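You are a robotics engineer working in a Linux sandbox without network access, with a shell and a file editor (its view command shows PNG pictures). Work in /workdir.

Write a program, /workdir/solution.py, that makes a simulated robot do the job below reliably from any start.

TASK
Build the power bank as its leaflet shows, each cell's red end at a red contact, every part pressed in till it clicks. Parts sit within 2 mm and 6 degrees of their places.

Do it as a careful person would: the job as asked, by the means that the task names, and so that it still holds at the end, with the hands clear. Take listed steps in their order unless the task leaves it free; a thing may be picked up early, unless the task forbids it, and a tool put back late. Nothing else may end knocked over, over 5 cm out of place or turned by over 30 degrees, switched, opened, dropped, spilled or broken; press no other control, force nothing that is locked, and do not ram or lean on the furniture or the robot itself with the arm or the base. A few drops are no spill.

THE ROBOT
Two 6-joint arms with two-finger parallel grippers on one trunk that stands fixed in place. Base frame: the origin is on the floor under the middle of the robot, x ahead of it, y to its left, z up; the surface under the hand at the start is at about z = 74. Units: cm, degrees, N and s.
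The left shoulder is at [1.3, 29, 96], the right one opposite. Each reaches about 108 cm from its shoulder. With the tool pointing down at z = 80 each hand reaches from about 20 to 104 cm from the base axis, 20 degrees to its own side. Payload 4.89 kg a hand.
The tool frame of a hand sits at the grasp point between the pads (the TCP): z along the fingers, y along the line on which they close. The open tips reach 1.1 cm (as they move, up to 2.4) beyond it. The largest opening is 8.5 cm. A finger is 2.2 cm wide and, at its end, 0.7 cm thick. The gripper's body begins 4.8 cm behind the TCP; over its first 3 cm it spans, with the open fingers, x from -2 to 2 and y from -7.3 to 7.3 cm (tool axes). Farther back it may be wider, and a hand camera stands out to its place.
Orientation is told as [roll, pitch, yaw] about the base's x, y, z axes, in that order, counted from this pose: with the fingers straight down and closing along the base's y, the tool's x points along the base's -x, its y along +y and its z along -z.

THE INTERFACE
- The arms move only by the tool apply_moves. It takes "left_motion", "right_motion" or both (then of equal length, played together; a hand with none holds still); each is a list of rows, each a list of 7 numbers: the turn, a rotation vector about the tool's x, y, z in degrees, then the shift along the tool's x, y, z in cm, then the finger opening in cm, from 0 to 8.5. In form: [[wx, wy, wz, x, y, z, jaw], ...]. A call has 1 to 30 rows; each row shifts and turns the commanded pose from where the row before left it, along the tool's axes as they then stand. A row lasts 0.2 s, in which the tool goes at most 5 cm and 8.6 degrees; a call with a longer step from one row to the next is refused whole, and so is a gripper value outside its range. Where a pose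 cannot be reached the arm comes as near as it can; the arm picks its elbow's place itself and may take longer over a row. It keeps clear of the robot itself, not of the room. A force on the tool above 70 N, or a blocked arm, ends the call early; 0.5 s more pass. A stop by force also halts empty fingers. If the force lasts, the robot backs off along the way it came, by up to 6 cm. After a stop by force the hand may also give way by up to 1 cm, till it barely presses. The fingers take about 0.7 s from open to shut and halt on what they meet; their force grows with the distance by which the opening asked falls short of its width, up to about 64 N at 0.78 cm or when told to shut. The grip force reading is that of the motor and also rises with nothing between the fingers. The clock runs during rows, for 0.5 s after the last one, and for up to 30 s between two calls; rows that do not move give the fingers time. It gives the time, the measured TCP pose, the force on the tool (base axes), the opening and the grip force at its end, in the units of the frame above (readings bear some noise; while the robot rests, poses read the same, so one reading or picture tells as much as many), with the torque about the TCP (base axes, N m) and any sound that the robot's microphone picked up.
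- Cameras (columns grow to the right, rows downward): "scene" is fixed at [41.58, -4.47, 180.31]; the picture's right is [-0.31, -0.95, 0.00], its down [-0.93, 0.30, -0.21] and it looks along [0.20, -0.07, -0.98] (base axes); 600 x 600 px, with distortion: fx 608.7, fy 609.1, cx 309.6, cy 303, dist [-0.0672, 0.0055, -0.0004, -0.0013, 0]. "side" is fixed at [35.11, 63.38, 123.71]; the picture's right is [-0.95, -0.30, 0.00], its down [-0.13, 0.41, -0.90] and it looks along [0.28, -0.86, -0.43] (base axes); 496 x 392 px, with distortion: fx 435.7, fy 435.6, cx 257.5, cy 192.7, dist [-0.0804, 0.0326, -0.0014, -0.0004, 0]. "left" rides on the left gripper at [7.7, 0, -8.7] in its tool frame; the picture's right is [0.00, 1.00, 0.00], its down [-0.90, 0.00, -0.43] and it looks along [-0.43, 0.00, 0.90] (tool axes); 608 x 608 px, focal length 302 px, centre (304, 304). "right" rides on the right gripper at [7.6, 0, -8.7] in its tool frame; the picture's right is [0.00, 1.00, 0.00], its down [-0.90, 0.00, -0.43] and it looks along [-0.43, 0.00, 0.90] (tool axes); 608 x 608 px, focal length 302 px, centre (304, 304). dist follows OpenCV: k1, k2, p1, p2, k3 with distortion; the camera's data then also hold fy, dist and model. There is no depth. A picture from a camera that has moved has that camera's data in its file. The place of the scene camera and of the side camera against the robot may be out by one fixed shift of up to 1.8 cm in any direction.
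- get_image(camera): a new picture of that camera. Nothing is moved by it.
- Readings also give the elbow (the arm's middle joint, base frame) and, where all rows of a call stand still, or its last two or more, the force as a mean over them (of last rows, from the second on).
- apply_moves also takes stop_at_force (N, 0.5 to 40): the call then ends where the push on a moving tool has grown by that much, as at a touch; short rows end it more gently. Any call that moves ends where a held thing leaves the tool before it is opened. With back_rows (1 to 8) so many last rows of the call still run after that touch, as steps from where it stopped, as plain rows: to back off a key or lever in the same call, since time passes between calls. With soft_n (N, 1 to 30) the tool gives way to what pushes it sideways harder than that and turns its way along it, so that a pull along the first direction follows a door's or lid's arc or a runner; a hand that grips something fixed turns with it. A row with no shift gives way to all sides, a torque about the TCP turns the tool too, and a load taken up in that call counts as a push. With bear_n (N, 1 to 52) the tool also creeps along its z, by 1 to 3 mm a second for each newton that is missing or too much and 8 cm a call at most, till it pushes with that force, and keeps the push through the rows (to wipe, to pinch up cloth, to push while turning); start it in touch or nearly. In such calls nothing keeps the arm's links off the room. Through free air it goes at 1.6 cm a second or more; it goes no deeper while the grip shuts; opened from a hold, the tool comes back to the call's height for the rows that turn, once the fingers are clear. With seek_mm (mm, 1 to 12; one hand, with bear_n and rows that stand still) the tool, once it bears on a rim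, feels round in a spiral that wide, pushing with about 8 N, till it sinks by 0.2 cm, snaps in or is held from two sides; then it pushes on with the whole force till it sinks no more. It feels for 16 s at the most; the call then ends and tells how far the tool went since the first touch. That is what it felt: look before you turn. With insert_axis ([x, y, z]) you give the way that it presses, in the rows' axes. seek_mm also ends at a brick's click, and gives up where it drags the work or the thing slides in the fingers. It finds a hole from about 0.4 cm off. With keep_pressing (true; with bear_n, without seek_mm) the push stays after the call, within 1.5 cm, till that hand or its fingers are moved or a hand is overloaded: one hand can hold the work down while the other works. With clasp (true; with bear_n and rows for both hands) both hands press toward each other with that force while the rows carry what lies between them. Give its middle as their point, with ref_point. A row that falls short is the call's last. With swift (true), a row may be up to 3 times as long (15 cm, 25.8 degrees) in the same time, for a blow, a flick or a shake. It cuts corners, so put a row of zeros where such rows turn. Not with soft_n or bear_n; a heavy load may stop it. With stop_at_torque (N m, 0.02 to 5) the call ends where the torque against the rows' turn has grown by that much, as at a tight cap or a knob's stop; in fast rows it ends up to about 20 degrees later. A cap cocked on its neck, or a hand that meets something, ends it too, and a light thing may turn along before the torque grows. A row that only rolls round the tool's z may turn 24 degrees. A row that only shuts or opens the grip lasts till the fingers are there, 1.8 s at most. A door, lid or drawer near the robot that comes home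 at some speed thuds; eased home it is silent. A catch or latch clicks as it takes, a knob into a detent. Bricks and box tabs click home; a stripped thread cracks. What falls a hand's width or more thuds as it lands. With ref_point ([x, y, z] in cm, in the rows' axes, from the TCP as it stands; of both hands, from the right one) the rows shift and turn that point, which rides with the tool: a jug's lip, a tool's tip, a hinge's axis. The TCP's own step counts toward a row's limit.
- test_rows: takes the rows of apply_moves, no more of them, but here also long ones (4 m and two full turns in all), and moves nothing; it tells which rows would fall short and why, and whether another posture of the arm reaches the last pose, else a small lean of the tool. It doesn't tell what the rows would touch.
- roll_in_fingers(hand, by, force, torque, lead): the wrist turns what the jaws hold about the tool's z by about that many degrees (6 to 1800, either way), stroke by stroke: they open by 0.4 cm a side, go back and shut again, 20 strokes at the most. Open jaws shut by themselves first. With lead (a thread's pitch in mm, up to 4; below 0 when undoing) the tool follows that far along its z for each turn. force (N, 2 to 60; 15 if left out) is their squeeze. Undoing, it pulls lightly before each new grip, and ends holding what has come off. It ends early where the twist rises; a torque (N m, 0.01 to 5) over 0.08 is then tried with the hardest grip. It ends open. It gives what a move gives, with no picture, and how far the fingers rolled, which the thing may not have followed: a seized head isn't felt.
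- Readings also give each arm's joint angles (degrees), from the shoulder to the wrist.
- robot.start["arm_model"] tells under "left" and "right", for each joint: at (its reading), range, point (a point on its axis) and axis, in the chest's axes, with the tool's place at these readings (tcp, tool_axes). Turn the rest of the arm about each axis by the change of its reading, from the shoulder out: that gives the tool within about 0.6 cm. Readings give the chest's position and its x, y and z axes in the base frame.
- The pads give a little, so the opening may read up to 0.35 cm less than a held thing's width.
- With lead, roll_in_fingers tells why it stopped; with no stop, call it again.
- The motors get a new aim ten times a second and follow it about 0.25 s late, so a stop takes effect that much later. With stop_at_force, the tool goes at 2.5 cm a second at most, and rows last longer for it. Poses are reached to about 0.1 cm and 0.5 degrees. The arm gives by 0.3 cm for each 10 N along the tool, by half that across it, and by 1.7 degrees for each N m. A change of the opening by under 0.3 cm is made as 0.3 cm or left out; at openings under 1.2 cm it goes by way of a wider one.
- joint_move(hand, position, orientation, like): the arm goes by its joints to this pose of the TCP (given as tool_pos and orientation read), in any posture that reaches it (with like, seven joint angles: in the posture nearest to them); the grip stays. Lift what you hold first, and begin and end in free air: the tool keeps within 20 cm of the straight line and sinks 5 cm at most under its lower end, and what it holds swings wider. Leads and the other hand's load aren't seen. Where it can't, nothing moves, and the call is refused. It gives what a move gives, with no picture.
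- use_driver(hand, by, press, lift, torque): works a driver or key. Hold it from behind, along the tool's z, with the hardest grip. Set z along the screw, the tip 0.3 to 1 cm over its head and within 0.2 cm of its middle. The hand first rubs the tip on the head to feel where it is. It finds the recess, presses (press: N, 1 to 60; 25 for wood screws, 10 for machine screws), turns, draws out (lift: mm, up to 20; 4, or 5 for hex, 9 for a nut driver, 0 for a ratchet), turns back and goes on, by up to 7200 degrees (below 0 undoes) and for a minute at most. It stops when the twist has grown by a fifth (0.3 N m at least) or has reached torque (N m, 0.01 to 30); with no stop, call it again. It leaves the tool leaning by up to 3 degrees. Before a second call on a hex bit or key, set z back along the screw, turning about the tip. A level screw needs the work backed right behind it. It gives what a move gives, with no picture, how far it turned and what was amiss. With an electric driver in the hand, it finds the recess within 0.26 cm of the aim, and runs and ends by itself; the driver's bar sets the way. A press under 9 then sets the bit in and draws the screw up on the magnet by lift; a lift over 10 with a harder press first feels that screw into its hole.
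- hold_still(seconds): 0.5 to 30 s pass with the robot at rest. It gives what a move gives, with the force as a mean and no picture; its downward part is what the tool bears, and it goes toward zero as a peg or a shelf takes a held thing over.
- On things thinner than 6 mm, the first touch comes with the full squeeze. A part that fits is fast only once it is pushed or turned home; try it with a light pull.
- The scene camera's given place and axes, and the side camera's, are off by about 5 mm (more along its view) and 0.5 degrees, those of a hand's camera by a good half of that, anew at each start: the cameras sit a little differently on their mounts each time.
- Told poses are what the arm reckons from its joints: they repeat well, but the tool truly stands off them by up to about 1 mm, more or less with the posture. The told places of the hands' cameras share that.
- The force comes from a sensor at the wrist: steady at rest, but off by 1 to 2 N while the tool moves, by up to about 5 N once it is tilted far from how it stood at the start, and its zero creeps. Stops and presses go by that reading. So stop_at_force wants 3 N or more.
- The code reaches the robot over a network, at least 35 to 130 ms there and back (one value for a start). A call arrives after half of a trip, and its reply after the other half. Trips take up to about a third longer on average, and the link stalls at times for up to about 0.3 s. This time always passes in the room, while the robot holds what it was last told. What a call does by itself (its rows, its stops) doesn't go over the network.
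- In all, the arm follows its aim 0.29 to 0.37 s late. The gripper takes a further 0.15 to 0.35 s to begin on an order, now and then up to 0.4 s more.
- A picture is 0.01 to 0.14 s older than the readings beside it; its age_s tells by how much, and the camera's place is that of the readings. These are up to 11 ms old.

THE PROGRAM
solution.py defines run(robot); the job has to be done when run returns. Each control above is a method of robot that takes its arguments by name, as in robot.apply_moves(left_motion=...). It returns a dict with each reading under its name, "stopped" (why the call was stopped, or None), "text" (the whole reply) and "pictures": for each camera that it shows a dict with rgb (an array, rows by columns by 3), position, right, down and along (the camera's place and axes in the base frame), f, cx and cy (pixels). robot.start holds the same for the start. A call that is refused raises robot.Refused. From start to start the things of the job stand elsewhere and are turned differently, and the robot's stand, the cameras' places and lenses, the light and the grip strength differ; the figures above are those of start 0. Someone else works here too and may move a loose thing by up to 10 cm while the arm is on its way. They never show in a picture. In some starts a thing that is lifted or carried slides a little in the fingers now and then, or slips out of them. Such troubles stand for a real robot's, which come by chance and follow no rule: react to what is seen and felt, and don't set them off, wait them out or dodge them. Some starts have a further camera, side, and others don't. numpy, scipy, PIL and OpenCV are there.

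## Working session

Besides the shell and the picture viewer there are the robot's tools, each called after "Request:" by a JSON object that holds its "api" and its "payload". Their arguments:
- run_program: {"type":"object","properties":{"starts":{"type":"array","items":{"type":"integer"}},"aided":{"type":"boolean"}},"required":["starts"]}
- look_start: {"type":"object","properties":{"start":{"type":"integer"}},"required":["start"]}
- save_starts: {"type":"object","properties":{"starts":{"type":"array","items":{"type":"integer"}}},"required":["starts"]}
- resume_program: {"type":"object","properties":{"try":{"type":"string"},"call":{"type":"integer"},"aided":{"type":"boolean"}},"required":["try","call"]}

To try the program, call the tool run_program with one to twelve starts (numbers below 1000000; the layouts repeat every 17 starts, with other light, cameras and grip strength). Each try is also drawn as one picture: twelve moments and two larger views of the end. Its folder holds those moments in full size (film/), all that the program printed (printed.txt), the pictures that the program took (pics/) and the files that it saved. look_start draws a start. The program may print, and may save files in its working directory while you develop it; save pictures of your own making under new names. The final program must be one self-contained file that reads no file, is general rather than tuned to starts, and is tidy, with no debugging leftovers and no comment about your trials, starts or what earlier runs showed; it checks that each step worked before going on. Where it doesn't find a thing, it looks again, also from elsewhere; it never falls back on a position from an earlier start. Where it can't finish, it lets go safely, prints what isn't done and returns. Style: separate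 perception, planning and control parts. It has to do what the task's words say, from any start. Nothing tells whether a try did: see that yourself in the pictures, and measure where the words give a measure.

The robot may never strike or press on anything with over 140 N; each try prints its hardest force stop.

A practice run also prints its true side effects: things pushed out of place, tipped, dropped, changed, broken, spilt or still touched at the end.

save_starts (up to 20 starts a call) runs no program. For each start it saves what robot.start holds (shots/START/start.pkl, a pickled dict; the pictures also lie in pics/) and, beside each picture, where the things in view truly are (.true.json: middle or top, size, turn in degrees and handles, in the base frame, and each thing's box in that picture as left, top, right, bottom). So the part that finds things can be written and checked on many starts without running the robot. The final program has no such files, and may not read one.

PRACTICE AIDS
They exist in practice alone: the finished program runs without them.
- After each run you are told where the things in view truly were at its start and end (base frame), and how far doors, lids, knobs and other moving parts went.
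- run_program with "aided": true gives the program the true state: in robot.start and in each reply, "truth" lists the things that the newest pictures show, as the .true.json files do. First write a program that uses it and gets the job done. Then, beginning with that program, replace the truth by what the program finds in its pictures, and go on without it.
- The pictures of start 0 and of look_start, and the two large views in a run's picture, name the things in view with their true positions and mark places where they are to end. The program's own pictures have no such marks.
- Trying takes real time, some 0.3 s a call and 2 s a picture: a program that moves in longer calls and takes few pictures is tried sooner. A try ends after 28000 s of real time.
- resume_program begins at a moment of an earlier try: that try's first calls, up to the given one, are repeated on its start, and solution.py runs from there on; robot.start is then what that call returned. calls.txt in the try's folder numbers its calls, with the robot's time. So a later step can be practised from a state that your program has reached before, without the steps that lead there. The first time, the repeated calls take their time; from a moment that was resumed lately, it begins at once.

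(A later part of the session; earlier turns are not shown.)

```bash
cd /workdir && sed -n 420,540p dev/p2_perception.py
```

```text
        found.append(places[np.argmax(score)])
        score[np.linalg.norm((places - found[-1]) * [1, 1, 0.4], axis=1) < part.skin.radius + 0.3] = -1
    return np.array(found)


def find_right_side_up(part, views, lies, allowed):
    """Poses, near one of these lies, that all the views bear out, as (quality, pose)."""
    spotted = [(score, rough, view) for view in views for score, rough in spot(view, part, lies, allowed)[:12]]
    results = []
    for _, rough, view in sorted(spotted, key=lambda result: -result[0])[:12]:
        pose, _ = fit_alone(view, part, rough, FALLEN * [1, 1, 0.02, 1, 1, 1] if part.is_shell else FLAT)
        pose, support = follow(part, pose, views, FALLEN)
        results.append((np.mean(support) if min(support) > 0.4 else 0, pose))
    return [(quality, pose) for quality, pose in results if quality > 0.55]


def find_fallen(part, views, near, radius, room, lies, known, solids):
    """Where the views seem to show a part that lies in any way around a point, as (quality, pose), best first."""
    def allowed(points):
        return room.holds(points) & (np.linalg.norm((points - near)[..., :2], axis=-1) < radius + part.half[0])

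    results = [(1 + quality, pose) for quality, pose in find_right_side_up(part, views, lies, allowed)] if lies else []
    if part.skin:
        clues = [Evidence(view, part, known, solids) for view in views]
        for place in likely_places(part, clues, near, radius, room, 2 + int(radius / 5)):
            quality, rough = find_any_way(part, clues, [place], room.table - 0.05)
            pose, support = follow(part, rough, views, FALLEN / 3, lambda view: solids, 0.4)
            results.append((quality, pose if min(support) > 0.55 else rough))
    return distinct([(quality, at_rest(part, pose, room.table)) for quality, pose in results if quality > 0.1], 1.5)


def clutter(views, points):
    """The share of these points on the floor that no view shows to be free."""
    return 1 - np.max([view.read(view.colour("floor"), points) for view in views], 0).mean()


class Room:
    """The table, the wall on its right, the leaflets that stand at its far side and where it is bare."""
    XS, YS = np.arange(25, 105, 0.5), np.arange(-85, 50, 0.5)
    LEAFLET_LEAN, LEAFLET_HEIGHT = 0.65, 27

    def __init__(self, table):
        self.table, self.wall = table, -85.0
        self.front = np.full(len(self.YS), self.XS[-1])
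        self.bare = np.zeros((len(self.XS), len(self.YS)), bool)

    def plan_of(self, views, colour):
        """A map of one colour over the table, each place from the view that is most nearly above it."""
        places = lattice(self.XS, self.YS, self.table).reshape(len(self.XS), len(self.YS), 3)
        values, nearest = np.full(places.shape[:2], np.nan), np.full(places.shape[:2], np.inf)
        for view in views:
            distance = np.linalg.norm(places - view.camera[:3, 3], axis=-1)
            better = view.sees(places) & (distance < nearest)
            values[better], nearest[better] = view.read(view.colour(colour), places[better]), distance[better]
        return values

    def chart(self, views):
        self.bare = self.plan_of(views, "bare") > 0.5
        self.find_wall(self.plan_of(views, "shine"))
        self.find_leaflets(self.plan_of(views, "paper") > 0.5)

    def lay_bare(self, pose, box):
        """Notes that there is only the table under this solid."""
        local = carry(inverse(pose), lattice(self.XS, self.YS, self.table))[:, :2]
        self.bare |= np.all((box[0, :2] < local) & (local < box[1, :2]), axis=1).reshape(self.bare.shape)

    def find_wall(self, shine):
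        """The wall is lighter than the table, whose edge runs a little before it."""
        rise = shine[:, :-4] - shine[:, 4:]
        known = np.isfinite(rise)
        share = (rise > 0.1).sum(0) / np.maximum(known.sum(0), 40) * (self.YS[2:-2] < -45)
        if share.max() > 0.6:
            self.wall = self.YS[2:-2][share > 0.9 * share.max()].mean() + 0.25

    def find_leaflets(self, paper):
        """A leaflet stands up, so unlike a pale tray it seems to reach to the far end of the map."""
        paper[self.XS < 70] = False
        paper[:, self.YS < self.wall + 4] = False
        paper = cv2.morphologyEx(np.uint8(paper), cv2.MORPH_CLOSE, np.ones((3, 3), np.uint8))
        _, labels, stats, _ = cv2.connectedComponentsWithStats(paper)
        far = self.XS[stats[:, cv2.CC_STAT_TOP] + stats[:, cv2.CC_STAT_HEIGHT] - 1] > 96
        sheets = (far & (stats[:, cv2.CC_STAT_AREA] > 100))[labels] & (labels > 0)
        front = np.where(sheets.any(0), self.XS[sheets.argmax(0)], self.XS[-1])
        self.front = maximum_filter1d(minimum_filter1d(front, 31), 25)

    def behind_leaflet(self, points, margin=0.0):
        height = points[..., 2] - self.table
        front = np.interp(points[..., 1], self.YS, self.front)
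        return (points[..., 0] + margin > front + self.LEAFLET_LEAN * height) & (height < self.LEAFLET_HEIGHT)

    def by_the_wall(self, pose):
        return pose[1, 3] < self.wall + 22

    def holds(self, points):
        """Whether a loose part can lie at these points."""
        x, y = points[..., 0], points[..., 1]
        return (x > self.XS[0]) & (x < np.interp(y, self.YS, self.front) - 0.5) & (y > self.wall + 1) & (y < 45)


def inventory(views, wanted, room, fixed):
    """Rough poses of the wanted parts, given as {part: how many}, apart from the `fixed` solids.

    The kinds that are easiest to tell come first and are then left out of the search for the others.
    """
    solids, found = list(fixed), {}
    for part in (COVER, WHITE, GREY, CELL, BOARD, TORCH, BUTTON, DISPLAY, FUSE, PANE):
        if wanted.get(part):
            results = [(quality * (0.75 + 0.25 * ramp(apart(view.camera, pose), 25, 8)), pose) for view in views
                       for quality, pose in sight(view, part, room, solids, 6 + 3 * wanted[part])]
            found[part] = [(quality, pose) for quality, pose in distinct(results, np.add(part.half, 0.7)) if quality > 0.15]
            solids += [(pose, part.box(0.3)) for quality, pose in found[part][:wanted[part]] if quality > 0.3]
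    return found
```

```bash
cd /workdir && cat dev/p3_planning.py
```

```text
# ===================================================================== Planning

LOOSE_TOP = 2.5     # no loose part stands higher above the table


def distance_to(solids, points):
    """How near the points come to the solids."""
    nearest = np.inf
    for pose, box in solids:
        local = carry(inverse(pose), points)
        nearest = min(nearest, np.linalg.norm(local - np.clip(local, *box), axis=-1).min())
    return nearest


@lru_cache(maxsize=256)
def hand_points(opening):
    """Points on the underside of the fingers, the gripper and its camera."""
    boxes = [*hand_blocks(opening), block((-10, -2.4), (-2.5, 2.5), (6.5, 12)), block((-3.8, 3.8), (-3, 3), (7.8, 18)),
             block((-5, 5), (-5, 5), (18, 30))]
    return np.concatenate([lattice(np.linspace(low[0], high[0], 8), np.linspace(low[1], high[1], 4), low[2])
                           for low, high in boxes])


class Relief:
    """How high the known things stand, as a map of the table."""
    CORNER, GRAIN, SIZE = np.array([10, -90]), 0.1, np.array([1000, 1500])

    def __init__(self, solids, table):
        self.heights = np.full(self.SIZE[::-1], table, np.float32)
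        for corners in sorted((carry(pose, lattice(*box.T)) for pose, box in solids), key=lambda at: at[:, 2].max()):
            cv2.fillConvexPoly(self.heights, cv2.convexHull(self.cells(corners)), corners[:, 2].max())

    def cells(self, points):
        return np.int32(np.clip(np.rint((points[:, :2] - self.CORNER) / self.GRAIN), 0, self.SIZE - 1))

    def clearance(self, points):
        x, y = self.cells(points).T
        return np.min(points[:, 2] - self.heights[y, x])

    def leeway(self, hand, opening, width):
        """How far a hand that closes from this opening to this width could still sink."""
        return min(self.clearance(carry(hand, hand_points(round(gap, 1)))) for gap in (opening, width))

    def crowds(self, hand, opening):
        """Whether something stands right beside the open fingers."""
        return self.clearance(carry(hand, hand_points(round(opening + 0.6, 1)) * [1.25, 1, 1])) < -0.25


class Scene:
    """What is built so far and where the other parts are believed to be."""

    def __init__(self):
        self.room = Room(TABLE)
        self.loose = {}             # for each kind of part its likely poses, the surest first
        self.bank = None            # the pose of the bottom shell, once it lies on the building site
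        self.done = []
        self.stray = None           # where the part in work is, unless it is at its first place or held for its seat

    def wanted(self):
        parts = [step.part for step in LEAFLET if step not in self.done]
        return Counter(parts if self.bank is not None else [WHITE, *parts])

    def seat(self, step):
        return self.bank @ step.seat

    def height(self):
        return max([WHITE.top] + [step.seat[2, 3] + step.part.top for step in self.done])

    def layer(self):
        """The topmost shell, its pose in the bank and the steps that are done in it."""
        part, seat, steps = WHITE, np.eye(4), []
        for step in self.done:
            part, seat, steps = (step.part, step.seat, []) if step.part in (GREY, COVER) else (part, seat, [*steps, step])
        return part, seat, steps

    def host(self):
        """The topmost shell as it looks now, and its pose in the bank."""
        part, seat, steps = self.layer()
        cells = np.array([step.seat[:3, 3] - seat[:3, 3] for step in steps if step.part is CELL])
        return replace(filled(part, cells), rests=(seat[2, 3],)), seat

    def bank_solids(self, grow=0.0):
        if self.bank is None:
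            return []
        return [(self.bank, replace(WHITE, top=self.height()).box(grow))]

    def built_solids(self):
        """The walls of the topmost shell and what is seated in it."""
        if self.bank is None:
            return []
        host, place = self.host()
        inside = [(self.seat(step), step.part.box()) for step in self.layer()[2] if step.part is not CELL]
        return [(self.bank @ place, wall) for wall in host.walls or [host.box()]] + inside

    def loose_parts(self, but=None):
        wanted = self.wanted()
        others = wanted - Counter([] if self.stray is None else list(wanted)[:1])
        return [(part, pose) for part, poses in self.loose.items() for pose in poses[:others[part]] if pose is not but]

    def loose_solids(self, but=None):
        return [(pose, part.box()) for part, pose in self.loose_parts(but)]

    def relief(self, but=None):
        built = [(pose, box + [[-0.05, -0.05, 0], [0.05, 0.05, 0.12]]) for pose, box in self.built_solids()]
        return Relief(self.loose_solids(but) + built, self.room.table)

    def colours(self):
        """Where the known things show their colours, as (colour, points)."""
        things = self.loose_parts() + [(step.part, self.seat(step)) for step in self.layer()[2]]
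        known = [(colour, carry(pose, 1.08 * part.skin.points[part.skin.colours == colour]))
                 for part, pose in things if part.skin for colour in set(part.skin.colours)]
        if self.bank is not None:
            known += [("white", carry(self.bank, lattice(*WHITE.box(0.2).T)))]
        if self.layer()[0] is COVER:
            known += [("shaded", carry(self.bank, oblong(PORT_X, WINDOW_Y, 1.5, 1.3, self.height())))]
        return known

    def lies(self, part):
        """The heights and tilts at which a fallen part is looked for right side up."""
        table, top = self.room.table, self.height()
        if part in (CELL, FUSE, BUTTON):
            return []
        if part.skin:
            return [frame(z=table + level) for level in np.arange(0.15, top + 0.5, 0.8)]
        tilts = [frame(roll=roll) for roll in range(-56, 57, 14)] + [frame(pitch=pitch) for pitch in (-12, -6, 6, 12)]
        return [frame(z=table + top), *(raised(tilt, table - carry(tilt, lattice(*part.box().T))[:, 2].min()) for tilt in tilts)]

    def find(self, part, views, near, radius):
        return find_fallen(part, views, near, radius, self.room, self.lies(part), self.colours(), self.built_solids())

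    def bank_under(self, part, pose):
        """A shell that has entered its seat hides the bank but moves with it, and so tells where it is."""
        for step in LEAFLET:
            if step.part is part and part.is_shell and apart(pose, self.bank) < 1 and tilt_of(pose) < 1.5:
                if abs(pose[2, 3] - self.seat(step)[2, 3]) < step.release:
                    self.bank = frame(*pose[:2, 3], self.bank[2, 3], yaw_of(pose))

    def seat_under(self, part, pose):
        """The open step in whose seat a part lies ready to be pressed, or None."""
        steps = [step for step in LEAFLET if step not in self.done and step.part is part and self.bank is not None]
        for step, turn in product(steps, part.turns):
            offset = inverse(self.seat(step)) @ pose @ frame(yaw=turn)
            if (step.seat[2, 3] == steps[0].seat[2, 3] and np.all(np.abs(offset[:3, 3]) < [0.2, 0.35, step.release + 0.1])
                    and abs(yaw_of(offset)) < 16 / max(1, part.half[0]) and tilt_of(offset) < (CELL_SLANT if part is CELL else 10)):
                return step
        return None

    def revise(self, part, old, *new):
        """Puts new knowledge of a loose part in place of the old."""
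        self.loose[part] = [*new, *(pose for pose in self.loose.get(part, [])
                                    if pose is not old and all(apart(pose, other) > 1.2 for other in new))]

    def clearings(self, part, around, but=None):
        """Bare places for a part near a point, lengthwise across the robot's front, the best first."""
        room, others = self.room, self.loose_solids(but) + self.bank_solids()
        length, width = np.maximum(part.half, 2.5)
        footprint = lattice(np.linspace(-length, length, 13), (-width, 0, width), 0.5)
        surround = lattice(np.linspace(-length - 1.7, length + 1.7, 15), np.linspace(-width - 2.4, width + 2.4, 7), 0.5)

        def merit(site):
            points = carry(site, surround)
            bare = room.bare[np.searchsorted(room.XS, points[:, 0]), np.searchsorted(room.YS, points[:, 1])]
            free = min(distance_to(others, carry(site, footprint)), 4.5)
            return 3 * free + 20 * bare.mean() - 0.25 * np.linalg.norm(site[:2, 3] - around)

        sites = [frame(around[0] + x, around[1] + y, room.table, -90) for x in range(-8, 13) for y in range(-12, 15, 2)]
        return sorted(sites, key=merit, reverse=True)


class Reach:
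    """What one arm can reach in the room, from the lengths of its links."""
    SPAN, SIDE_STEP, WRIST, HAND, GIRTH = 80.5, 13.4, 10.0, 24.2, 7.5

    def __init__(self, start, side, room):
        self.shoulder = np.add(start["chest position"], start["arm_model"][side]["point"][0])
        self.inward, self.room = 1 if side == "right" else -1, room
        self.park = frame(74, self.shoulder[1] + 4 * self.inward, room.table + 36)

    def heading(self, hand):
        x, y, _ = carry(hand, (0, 0, self.HAND)) - self.shoulder
        return np.degrees(np.arctan2(y, x) - self.inward * np.arcsin(min(1, self.SIDE_STEP / np.hypot(x, y))))

    def wound(self, hand):
        """The hand's yaw as the wrist comes to it without passing its stop."""
        heading = self.heading(hand)
        return heading + wrapped(yaw_of(hand) - heading)

    def allows(self, hand, points=hand_points(5)):
        """Whether the hand can be at this pose, with the arm and these points of it clear of the room."""
        across = frame(yaw=self.heading(hand))[:3, 1]
        outward = np.cross(across, hand[:3, 2])
        outward /= np.linalg.norm(outward)
        wrist = carry(hand, (0, 0, self.HAND)) - self.WRIST * outward - self.inward * self.SIDE_STEP * across
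        points = carry(hand, points)
        return (np.linalg.norm(wrist - self.shoulder) < self.SPAN and outward @ hand[:3, 0] > np.cos(np.radians(163))
                and min(wrist[1] - self.GIRTH, points[:, 1].min() - 0.3) > self.room.wall
                and wrist[2] - self.GIRTH > self.room.table + LOOSE_TOP + 2
                and not self.room.behind_leaflet(points, 0.5).any())

    def between(self, start, goal, stride=4.5, sweep=8.0):
        """Poses along the straight way, near enough together for one row each."""
        first, last = (np.r_[pose[:3, 3], self.wound(pose), pitch_of(pose), roll_of(pose)] for pose in (start, goal))
        span = last - first
        count = int(max(np.linalg.norm(span[:3]) / stride, np.abs(span[3:]).sum() / sweep)) + 1
        return [frame(*(first + span * k / count)) for k in range(1, count + 1)]

    def route(self, start, goal, level, points):
        """Corners of a way on which these points of the hand and its load stay above a level."""
        ends = [raised(pose, max(0, level - carry(pose, points)[:, 2].min())) for pose in (start, goal)]
        leave, arrive = (frame(0.4 * (58 - pose[0, 3]), 0.4 * (-12 - pose[1, 3]), 2) @ pose for pose in ends)
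        righted = [levelled(raised(pose, 2)) for pose in (leave, arrive)]
        for middle in ([], [leave], [arrive], [leave, arrive], righted):
            corners = [ends[0], *middle, ends[1]]
            poses = [pose for pair in zip(corners, corners[1:]) for pose in self.between(*pair)]
            if all(self.allows(pose, points) for pose in poses[1:-1]):
                break
        return [*corners, goal]


# ---------------------------------------------------------------- grasps for seating

@dataclass(eq=False)
class Grasp:
    pose: np.ndarray            # the part's pose, under the turn in which it will be seated
    hand: np.ndarray            # the hand's pose relative to the part
    opening: float
    cost: float
    grazes: bool                # the fingertips come down to what the part lies on


def holds_on(part):
    """Poses of the hand relative to a part with which it can be seated, as (cost, pose), the plainest first."""
    shifts = (0, -2, 2, -4, 4) if part.is_shell else (0,)
    holds = []
    for flip, shift, pitch in product((0, 180), shifts, (0,) if part is CELL else (0, -12, 12, -24, 24)):
        drop = 1.1 * np.sin(np.radians(abs(pitch)))
        level = max(part.tip_level, min(part.bottom + 0.25, part.tip_level) + drop)
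        if level < part.top - 0.15:
            hand = frame(part.grip_shift + shift, 0, level, flip, pitch) @ frame(z=fingertip(part.width))
            holds.append((flip / 300 + abs(shift) / 2 + abs(pitch) / 5, hand))
    return sorted(holds, key=lambda hold: hold[0])


def plan_grasp(reach, now, part, pose, seat, relief, doubt=lambda hand, opening: 0):
    """The best grasp on a part with which this arm can also bring it to its seat, or None.

    `doubt` gives further costs for a pose of the hand.
    """
    best = None
    for cost, hand in holds_on(part):
        if best and cost > best.cost:
            break
        if not reach.allows(seat @ hand):
            continue
        for turn, margin in product(part.turns, (part.margin, 0.7)):
            turned, opening = pose @ frame(yaw=turn), part.width + margin
            place = turned @ hand
            leeway = relief.leeway(place, opening, part.width)
            if leeway > -0.2 and all(reach.allows(raised(place, lift), hand_points(opening)) for lift in (0, 6)):
                winding = sum(abs(reach.wound(place) - reach.wound(other)) for other in (now, seat @ hand))
                crossing = max(0, reach.inward * place[1, 3] - 12)
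                total = (cost + winding / 500 + 2 * relief.crowds(place, opening) + 5 * max(0, -leeway) + crossing / 4
                         + part.margin - margin + doubt(place, opening))
                if not best or total < best.cost:
                    best = Grasp(turned, hand, opening, total, leeway < 0.1)
    return best


def plan_drag(reach, part, pose):
    """How to hook a part that lies along the wall and draw it out: (opening, first pose, last pose) or None."""
    opening = float(np.clip(2 * part.half[0] - 2, 0, 8))
    facing = levelled(pose) @ frame(yaw=90 if pose[0, 0] < 0 else -90)
    way = next((way for way in range(2, 18) if reach.allows(frame(*pose[:3, 3] + (0, way, 3)))), None)
    for (flip, pitch), shift in product(((0, -27), (0, -32), (180, 45), (180, 52)), (0, -0.35, 0.35)):
        lean = np.radians(abs(pitch))
        behind = part.half[1] + 0.3 + 1.1 * np.cos(lean) + (part.top - part.bottom) * np.tan(lean)
        tips = facing @ frame(behind, shift * opening, part.bottom + 0.25 + 1.1 * np.sin(lean), flip, pitch)
        hook = tips @ frame(z=fingertip(opening))
        if way and reach.allows(hook, hand_points(opening)):
            return opening, hook, frame(y=way + 2.5) @ hook
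    return None


# ---------------------------------------------------------------- righting a fallen part

@dataclass(eq=False)
class Pinch:
    hand: np.ndarray            # the hand's pose in the room
    width: float
    opening: float
    lean: float                 # the hand's pitch when it puts the part down again
    cost: float
    grazes: bool


def closings(part, pose):
    """Attitudes of a hand over a part, each with the angle between its closing line and the part's nearest axis."""
    axes = np.concatenate([(pose @ frame(yaw=turn))[:3, :3].T for turn in part.turns])
    angles = {(round(np.degrees(np.arctan2(-x, y))), round(share * np.clip(np.degrees(np.arcsin(z)), -26, 26)))
              for x, y, z in [*axes, *-axes, *ring(1, [0])[::2]] if abs(z) < 0.9 for share in (0, 1)}
    attitudes = [frame(yaw=yaw, roll=roll) for yaw, roll in sorted(angles)]
    return [(attitude, np.degrees(np.arccos(min(1, np.abs(axes @ attitude[:3, 1]).max())))) for attitude in attitudes]


def bite(points):
    """Where fingers around x = 0 meet these points: (middle, width, level up to which they hold), or None."""
    across = points[np.abs(points[:, 0]) < 1.25, 1]
    if not len(across):
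        return None
    sides = [points[(np.abs(points[:, 0]) < 0.9) & (np.abs(points[:, 1] - y) < 0.03), 2] for y in (across.min(), across.max())]
    if min(map(len, sides)) == 0:
        return None
    return (across.min() + across.max()) / 2, np.ptp(across), min((side.mean() + side.max()) / 2 for side in sides)


def best_lean(part, grip, opening):
    """The hand's pitch at which a held part is best put down to bring it nearer to upright, and the cost.

    A fuse can't stand, so it is laid flat.
    """
    leans = np.arange(-25, 66, 5)
    ups = np.c_[-np.sin(np.radians(leans)), 0 * leans, np.cos(np.radians(leans))]
    tilt = np.degrees(np.arccos(np.clip(np.abs(ups @ grip[:3, 0]) if part is FUSE else ups @ grip[:3, 2], -1, 1)))
    fall = (carry(grip, part.surface) @ ups.T).min(0) - (hand_points(round(opening, 1)) @ ups.T).min(0)
    cost = np.minimum(tilt / 12, 4 + np.abs(tilt - 90) / 25) + 3 * np.maximum(fall + 0.1, 0) + np.abs(leans) / 60
    return leans[np.argmin(cost)], cost.min()


def pinches(part, pose, relief, doubt):
    """Ways to take hold of a part however it lies, the best first."""
    points, found = carry(pose, part.surface), []
    for (attitude, skew), pitch in product(closings(part, pose), (0, -10, -20, -30, 15, 30)):
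        base = frame(*part.middle(pose)) @ attitude @ frame(pitch=pitch)
        local = carry(inverse(base), points)
        span = min(np.ptp(local[:, 0]) / 2 + 0.5, 8)
        for share, margin in product(np.linspace(-1, 1, 11), (1.4, 0.7)):
            middle, width, level = bite(local - [share * span, 0, 0]) or (0, np.inf, 0)
            if width + margin > 8.5:
                continue
            hand = base @ frame(share * span, middle, level + fingertip(width))
            leeway = relief.leeway(hand, width + margin, width)
            depth = min(leeway, 0.6)
            if depth > 0.1:
                hand = raised(hand, -depth)
                lean, cost = best_lean(part, inverse(hand) @ pose, width)
                cost += (skew / 8 + 4 * (0.6 - depth) + share ** 2 + abs(pitch) / 25 + abs(roll_of(attitude)) / 40
                         + 1.4 - margin + relief.crowds(hand, width + margin) + doubt(hand, width + margin))
                found.append(Pinch(hand, width, width + margin, lean, cost, leeway < depth + 0.1))
    return sorted(found, key=lambda pinch: pinch.cost)


def plan_put_down(reach, part, grip, lean, sites, relief):
    """A pose of the hand, leaning so much, at which it or its load touches the table at one of these sites."""
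    load = carry(grip, part.surface)
    points = np.r_[hand_points(4), load]
    for site, yaw in product(sites[:40], reach.inward * np.array([-90, 90] if part.is_shell else [-45, 0, -75, 45, 75])):
        hand = frame(yaw=yaw, pitch=lean)
        x, y, _ = site[:3, 3] - carry(hand, load).mean(0)
        hand = frame(x, y, site[2, 3] - carry(hand, points)[:, 2].min()) @ hand
        if reach.allows(hand) and relief.clearance(carry(hand, points * [1.2, 1.2, 1])) > -0.3:
            return hand
    return None


def fuse_by_its_foot(pose):
    """The pose of a fuse that lies about flat, made quite flat, and a pose of the hand that leaves its head free."""
    heading = np.degrees(np.arctan2(-pose[1, 2], -pose[0, 2]))
    flat = frame(*carry(pose, (0, 0, 1.2)), heading, -90) @ frame(z=-1.2)
    return flat, flat @ frame(-0.15, 0, 0, 180, -90) @ frame(z=fingertip(FUSE.width))


def meeting(table, right, left):
    """The pose of a part at which both hands, posed like this relative to it, lean equally to their own sides."""
    up, across = right[:3, 2] + left[:3, 2], left[:3, 2] - right[:3, 2]
    up, across = up / np.linalg.norm(up), across / np.linalg.norm(across)
    pose = frame(57, 0, table + 9)
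    pose[:3, :3] = np.cross(across, up), across, up
    return pose


# ---------------------------------------------------------------- viewpoints

def top_view(reach, part, hand, level):
    """A pose above a grasp from which the camera looks down on the part, the fingertips above this level."""
    above = raised(hand, level + 2.4 - hand[2, 3])
    forward = levelled(hand)[:3, 0]
    options = [(3, 5), (0, 6), (-4, 8)] if part.is_shell else [(7, 0), (4, 2), (0, 4), (-4, 6)]
    poses = [frame(*(ahead * forward + [0, 0, rise])) @ above for ahead, rise in options]
    return next((pose for pose in poses if reach.allows(pose)), raised(above, 3))


def seat_views(part, bank, over, now, thorough):
    """Poses from which the camera sees the seat past a held part, given the pose right over the seat."""
    if part is CELL:
        x, y, _ = carry(inverse(bank), over[:3, 3])
        ahead = 3 * np.sign(over[:3, 0] @ bank[:3, 0]) - x
        shifts = [bank[:3, :2] @ (ahead, side - y) for side in (-6.5, 6.5)]
    else:
        shifts = [side * levelled(over)[:3, 1] for side in (-7.5, 7.5)]
    sides = sorted((frame(*shift) @ over for shift in shifts), key=lambda pose: apart(pose, now))
    if part is CELL or part.is_shell:
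        return sides if thorough or part.is_shell else sides[:1]
    return [*sides, over] if thorough else [over]


def calibration_views(shell):
    """Hand poses turned and tilted about a shell, which reveal how the camera is mounted."""
    stations = [(-4, 5, 0, 0, 0), (4, -5, 0, 18, 0), (3, 3, 45, 0, 20), (-5, 0, 90, -12, 0), (5, 0, 90, 22, 0),
                (0, -3, 135, 0, -20), (-3, -5, 180, 0, 0), (0, 5, 180, 0, 0)]
    return [shell @ frame(x, y, 1, *attitude) @ frame(4, 0, 9) for x, y, *attitude in stations]


def survey_views(side, table, again):
    """Poses from which one hand's camera takes in its half of the table; others each time."""
    y = (-33 if side == "right" else 9) + (0, 4, -2)[again % 3]
    return [frame(x + (0, -4, 3)[again % 3], y, table + 24) for x in (52, 77)]


def search_places(table, now):
    """Places all over the table around which a lost part is looked for, the nearest first."""
    return sorted((frame(x, y, table) for x in (42, 59, 76) for y in (-36, -18, 0, 18)), key=lambda place: apart(place, now))


def views_around(reach, now, place, height):
    """Three poses, with the TCP this high above a place, from which the camera sees it from different sides."""
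    spread = (height + 9) / 15
    options = [[frame(*place, yaw) @ frame(7.7 - spread * x, spread * y, height) for x, y in ((10, 0), (-1, 8), (-1, -8))]
               for yaw in (yaw_of(now), 0, -90, 90)]
    options = [[pose for pose in poses if reach.allows(pose) and pose[0, 3] > 30] for poses in options]
    return max(options, key=len)
```

```bash
cd /workdir && sed -n 1,350p dev/p4_control.py
```

```text
# ====================================================================== Control

class Setback(Exception):
    """Something did not go as meant; the step may be tried again."""


class Arm:
    """One arm with its gripper and camera."""
    TOOL_AXES = np.array([-1, 1, -1])

    def __init__(self, robot, side, room):
        self.robot, self.side, self.room = robot, side, room
        self.reach, self.eye = Reach(robot.start, side, room), Eye()
        self.load = self.grip = None        # the held part and its pose in the hand
        self.gap = 0.0                      # the opening as it read when the part was taken
        self.clicked = False
        self.note(robot.start)
        self.aim, self.jaw = self.pose, min(8.5, self.opening)

    def note(self, reply):
        roll, pitch, yaw = reply[f"{self.side}_orientation"]
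        self.pose = frame(*reply[f"{self.side}_tool_pos"], yaw, pitch, roll)
        self.opening, self.squeeze = reply[f"{self.side}_gripper_width"], reply[f"{self.side}_grip_force"]
        self.force = np.array(reply[f"{self.side}_force"])
        self.listen(reply)

    def listen(self, reply):
        self.clicked |= "snap" in str(reply.get("heard"))

    @property
    def has_lost(self):
        return self.load and (self.squeeze < 3 or abs(self.opening - self.gap) > 0.35)

    def play(self, poses, **options):
        """Leads the hand through these poses, one row each."""
        for first in range(0, len(poses), 30):
            chunk = [self.aim, *poses[first:first + 30]]
            motions = [untwist(inverse(before) @ after) for before, after in zip(chunk, chunk[1:])]
            rows = [np.r_[motion[3:] * self.TOOL_AXES, motion[:3] * self.TOOL_AXES, self.jaw].tolist()
                    for motion in motions]
            reply = self.robot.apply_moves(**{f"{self.side}_motion": rows}, **options)
            self.note(reply)
            self.aim = self.pose if reply["stopped"] else chunk[-1]
            if reply["stopped"]:
                raise Setback(f"the {self.side} arm stopped: {reply['stopped']}")

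    def move(self, *corners, stride=4.5, **options):
        """Moves along straight lines through free air and comes to rest."""
        poses = [self.aim]
        for corner in corners:
            if np.abs(corner - poses[-1]).max() > 1e-3:
                poses += self.reach.between(poses[-1], corner, stride)
        self.play([*poses[1:], corners[-1]], **options)
        lag = untwist(inverse(self.aim) @ self.pose)
        miss = np.linalg.norm(lag[:3])
        self.aim = self.aim @ twist(lag * (1 if miss > 0.15 else 0.2))
        if miss > 1:
            raise Setback(f"the {self.side} arm fell short of its way")
        if self.has_lost:
            raise Setback(f"the {self.load.name} has left the fingers")

    def travel(self, goal, level):
        """Goes to a pose with the fingers and the load above this level on the way."""
        points = hand_points(self.jaw)
        if self.load:
            points = np.r_[points, carry(self.grip, lattice(*self.load.box().T))]
        self.move(*self.reach.route(self.aim, goal, level, points), stride=3.0 if self.load else 4.5)

    def settle(self, goal, tolerance):
        """Moves to a pose; joints that stick short of it are freed by a small sway."""
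        self.move(goal)
        for turn in range(8):
            if apart(self.pose, goal) < tolerance:
                return
            sway = frame(0.15 * np.cos(2.4 * turn), 0.15 * np.sin(2.4 * turn), 0.15) @ goal
            self.move(sway, goal)

    def bear_down(self, goal, limit, stride=0.3, up=np.array([0, 0, 1])):
        """Sinks toward a pose in short steps until it is there, something clicks or it pushes with this force.

        Returns how far above the pose it has stopped.
        """
        idle, clicked = self.force, self.clicked
        for _ in range(30):
            way = (goal - self.pose)[:3, 3]
            height, force = -way @ up, (self.force - idle) @ up
            if height < 0.05 or force > limit or self.clicked != clicked:
                break
            drift = (way + height * up) * (0.7 if force > 4 else 0)
            self.play([frame(*drift - min(stride, height) * up) @ self.aim])
        return (self.pose - goal)[:3, 3] @ up

    def set_jaw(self, opening):
        self.jaw = float(np.clip(opening, 0, 8.5))
        self.play([self.aim] * 3)

    def seize(self, part, pose, hand, width, grazes, doubt=0.4):
        """Brings the open fingers to a pose at a part and shuts them on this width, which may be off by `doubt`."""
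        self.move(hand @ frame(z=0.9), hand @ frame(z=0.45 * grazes), stop_at_force=8)
        if grazes and self.bear_down(hand @ frame(z=-0.15), 2.5, 0.15, hand[:3, 2]) > 0.5:
            raise Setback(f"something is in the way of the fingers at the {part.name}")
        self.set_jaw(width - part.squeeze)
        while self.squeeze < 8 and self.jaw > max(0, width - doubt - 0.1):
            self.set_jaw(self.jaw - 0.35)
        if self.squeeze < 4 or abs(self.opening - width + 0.1) > min(doubt, max(0.45, width - 0.3)):
            raise Setback(f"the fingers did not close on the {part.name}")
        x, _, z = carry(inverse(self.pose), hand[:3, 3])
        self.load, self.grip, self.gap = part, frame(x, 0, z) @ inverse(hand) @ pose, self.opening

    def let_go(self, play=0.4):
        """Opens the fingers a little; returns where the part was."""
        pose, self.load, self.grip = self.pose @ self.grip, None, None
        self.set_jaw(self.gap + 0.003 * self.squeeze + play)
        return pose

    def look(self):
        reply = self.robot.get_image(camera=self.side)
        self.listen(reply)
        load = [(self.pose @ self.grip, self.load.box(0.15))] if self.load else []
        opening = self.gap + 0.25 if self.load else self.opening
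        return View(reply["pictures"][self.side], self.eye, self.pose, opening, self.room.table, load)


class Builder:
    """Works through the leaflet."""
    ATTEMPTS = 12
    SITE, SIDING = (45, -10), (54, -10)     # about where the bank is built and where parts are laid aside

    def __init__(self, robot):
        self.scene = Scene()
        self.arms = [Arm(robot, side, self.scene.room) for side in ("right", "left")]
        self.surveys = 0
        self.begin(None)

    def begin(self, step):
        self.step = step
        self.tried = []                     # poses of the hand at which it failed to get the part
        self.presses = 0                    # odd while the last thing tried with the part was to press it
        for arm in self.arms:
            arm.clicked = False

    def build(self):
        self.persist(self.lay_out_shell)
        for arm in self.arms:
            self.persist(self.calibrate, arm)
        while len(self.scene.done) < len(LEAFLET):
            self.begin(next(step for step in LEAFLET if step not in self.scene.done))
            self.persist(self.fit)

    def persist(self, action, *arguments):
        for _ in range(self.ATTEMPTS):
            try:
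                return action(*arguments)
            except Setback as setback:
                print(f"Setback: {setback}")
                self.recover()
        raise Setback("too many setbacks")

    @property
    def headroom(self):
        """The level above which a hand and its load are clear of everything on the table."""
        scene = self.scene
        return scene.room.table + max(LOOSE_TOP, scene.height()) + (0.7 if scene.stray is None else 3.5)

    @property
    def clicked(self):
        return any(arm.clicked for arm in self.arms)

    @property
    def by_turn(self):
        """The arms, the working one first."""
        return sorted(self.arms, key=lambda arm: arm is not self.arm)

    def use(self, arm):
        if arm is not self.arm:
            self.park(self.arm)
            self.arm = arm

    def park(self, arm):
        arm.travel(arm.reach.park, self.headroom + 5)

    # ------------------------------------------------------------ finding

    def survey(self):
        """Looks over the whole table with both hands and lists the loose parts."""
        scene, views = self.scene, []
        for arm in self.by_turn:
            for pose in survey_views(arm.side, scene.room.table, self.surveys):
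                arm.travel(pose, self.headroom + 5)
                views.append(arm.look())
            self.park(arm)
        if not self.surveys:
            scene.room.chart(views)
        self.surveys += 1
        if scene.bank is not None:
            self.spot_bank(views)
        found = inventory(views, scene.wanted(), scene.room, scene.bank_solids(0.5))
        scene.loose = {part: [pose for _, pose in results] for part, results in found.items()}
        for part, pose in scene.loose_parts():
            if part.is_shell:
                scene.room.lay_bare(pose, part.box(1.5))

    def spot_bank(self, views):
        host, place = self.scene.host()
        results = [result for view in views for result in sight(view, host, self.scene.room, view.load, 3)]
        quality, pose = max(results, key=lambda result: result[0], default=(0, None))
        if quality > 0.3:
            self.scene.bank = levelled(pose) @ inverse(place)
        return quality > 0.3

    def find_bank(self):
        """Looks for the bank around where it was; from higher up if the hand is empty."""
        arm, bank = self.arm, self.scene.bank
        for x, y in ((3, 0), (3, 8), (3, -8), (12, 6), (-6, -6)):
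            if arm.load:
                pose = frame(*carry(bank, (x, y, 0))[:2] - arm.pose[:2, 3]) @ arm.pose
            else:
                pose = bank @ frame(x, y, 20)
            if arm.reach.allows(pose):
                arm.travel(pose, self.headroom)
                if self.spot_bank([arm.look()]):
                    return
        raise Setback("the bank is not to be seen")

    def measure_bank(self, views, solids=(), shifts=(0.3, 1.0), least=0.63):
        """Measures the bank in these views; tells whether they show it about where it was."""
        host, place = self.scene.host()
        fits = [follow(host, self.scene.bank @ place, views, STANDING, lambda view: [*view.load, *solids], shift, 4 * shift)
                for shift in shifts]
        pose, support = max(fits, key=lambda fit: np.mean(fit[1]))
        if min(support) > least:
            self.scene.bank = levelled(pose) @ inverse(place)
        return min(support) > least

    def calibrate(self, arm):
        """Finds how a hand's camera is mounted, from views of the bottom shell."""
        self.use(arm)
        self.find_bank()
        poses, views = calibration_views(self.scene.bank), []
        for pose in filter(arm.reach.allows, poses):
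            arm.travel(pose, self.headroom)
            views.append(arm.look())
        sightings = [(view, lock_on(view, WHITE, self.scene.bank, (), 1.0, 4), ()) for view in views]
        pose, support = measure(WHITE, sightings, self.scene.bank, STANDING, [0.3] * 3 + [0.4] * 3)
        if min(support) < 0.6:
            arm.eye.correction = np.eye(4)
            raise Setback("the views of the bottom shell disagree")
        self.scene.bank = levelled(pose)

    # ------------------------------------------------------------ taking

    def take(self, part, seat):
        """Gets a part of this kind into a hand, ready for this seat, unless it is found lying in a seat."""
        scene = self.scene
        searches = [None, *search_places(scene.room.table, self.arm.pose), None]
        for _ in range(30):
            if scene.stray is not None:
                if self.retrieve(part, seat):
                    return
            elif self.arm.load:
                return
            elif scene.loose.get(part):
                self.pick(part, seat)
            elif not searches:
                break
            else:
                scene.stray = searches.pop(0)
                if scene.stray is None:
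                    self.survey()
        raise Setback(f"no {part.name} is to be had")

    def pick(self, part, seat):
        """Goes for the loose part, with the arm and the grasp, that makes the least work."""
        scene, options = self.scene, []
        for rough in scene.loose[part][:scene.wanted()[part]]:
            relief = scene.relief(but=rough)
            grasps = [(arm, plan_grasp(arm.reach, arm.pose, part, rough, seat, relief)) for arm in self.arms]
            options += [(grasp.cost + (arm is not self.arm) + apart(rough, seat) / 8, arm, rough, grasp)
                        for arm, grasp in grasps if grasp]
        if options:
            _, arm, rough, grasp = min(options, key=lambda option: option[0])
            self.use(arm)
            arm.jaw = grasp.opening
            sighting = self.inspect(part, rough, grasp.pose @ grasp.hand)
            if sighting:
                self.approach(part, *sighting, seat)
        elif scene.room.by_the_wall(scene.loose[part][0]):
            self.draw_from_wall(part)
        else:
            scene.stray = scene.loose[part].pop(0)

    def inspect(self, part, rough, hand):
        """Looks down on a loose part and notes where it is; returns the view and its pose, or None."""
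        scene, arm = self.scene, self.arm
        level = max(rough[2, 3] + part.top, scene.room.table + LOOSE_TOP) + 1.5
        if scene.bank is not None and apart(rough, scene.bank) < 22:
            level = max(level, self.headroom + 0.5)
        pose = top_view(arm.reach, part, hand, level)
        for rise in (0, 10):
            arm.travel(raised(pose, rise), self.headroom + 1)
            view = arm.look()
            results = [(quality - apart(found, rough) / 20, found)
                       for quality, found in sight(view, part, scene.room, scene.bank_solids(0.3)) if quality > 0.3]
            if results:
                found = max(results, key=lambda result: result[0])[1]
                scene.revise(part, rough, found)
                turn = wrapped((yaw_of(found) - yaw_of(rough)) * len(part.turns)) / len(part.turns)
                return (view, found) if not rise and apart(found, rough) < 2 and abs(turn) < 25 else None
        scene.revise(part, rough)
        return None

    def approach(self, part, first_view, rough, seat):
        """Measures a loose part from just above it and takes it if it is still there."""
        scene, arm = self.scene, self.arm
        grasp = plan_grasp(arm.reach, arm.pose, part, rough, seat, scene.relief(but=rough))
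        if not grasp:
            return
        arm.jaw = grasp.opening
        arm.travel(raised(grasp.pose @ grasp.hand, part.top - part.tip_level + 1.6), arm.pose[2, 3] - 3)
        pose, support = follow(part, grasp.pose, [first_view, arm.look()], LYING, turn=3)
        pose = scene.stray = at_rest(part, pose, scene.room.table)
        scene.revise(part, rough)
        if min(support) > 0.4 and tilt_of(pose) < 8:
            self.lift(part, pose, pose @ grasp.hand, part.width, grasp.grazes or part is PANE and pose[2, 3] < scene.room.table + 0.8)
            scene.stray = None

    def lift(self, part, pose, hand, width, grazes, doubt=0.4):
        arm = self.arm
        self.tried.append(hand)
        arm.seize(part, pose, hand, width, grazes, doubt)
        arm.move(raised(hand, 1.5), stride=0.8)
        in_bank = not part.is_shell and distance_to(self.scene.bank_solids(), [part.middle(pose)]) < 0.3
        if in_bank and not self.measure_bank([arm.look()], least=0.45):
            arm.move(hand, stride=0.5)
            arm.let_go(1.0)
            raise Setback(f"the bank comes up with the {part.name}")
        self.tried.pop()

    def draw_from_wall(self, part):
        """Pulls a part that lies too near the wall for any grasp out into the open."""
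        scene, arm = self.scene, self.arms[0]
        self.use(arm)
        rough = scene.loose[part][0]
        plan = plan_drag(arm.reach, part, rough)
        if not plan:
            scene.revise(part, rough)
            return
```

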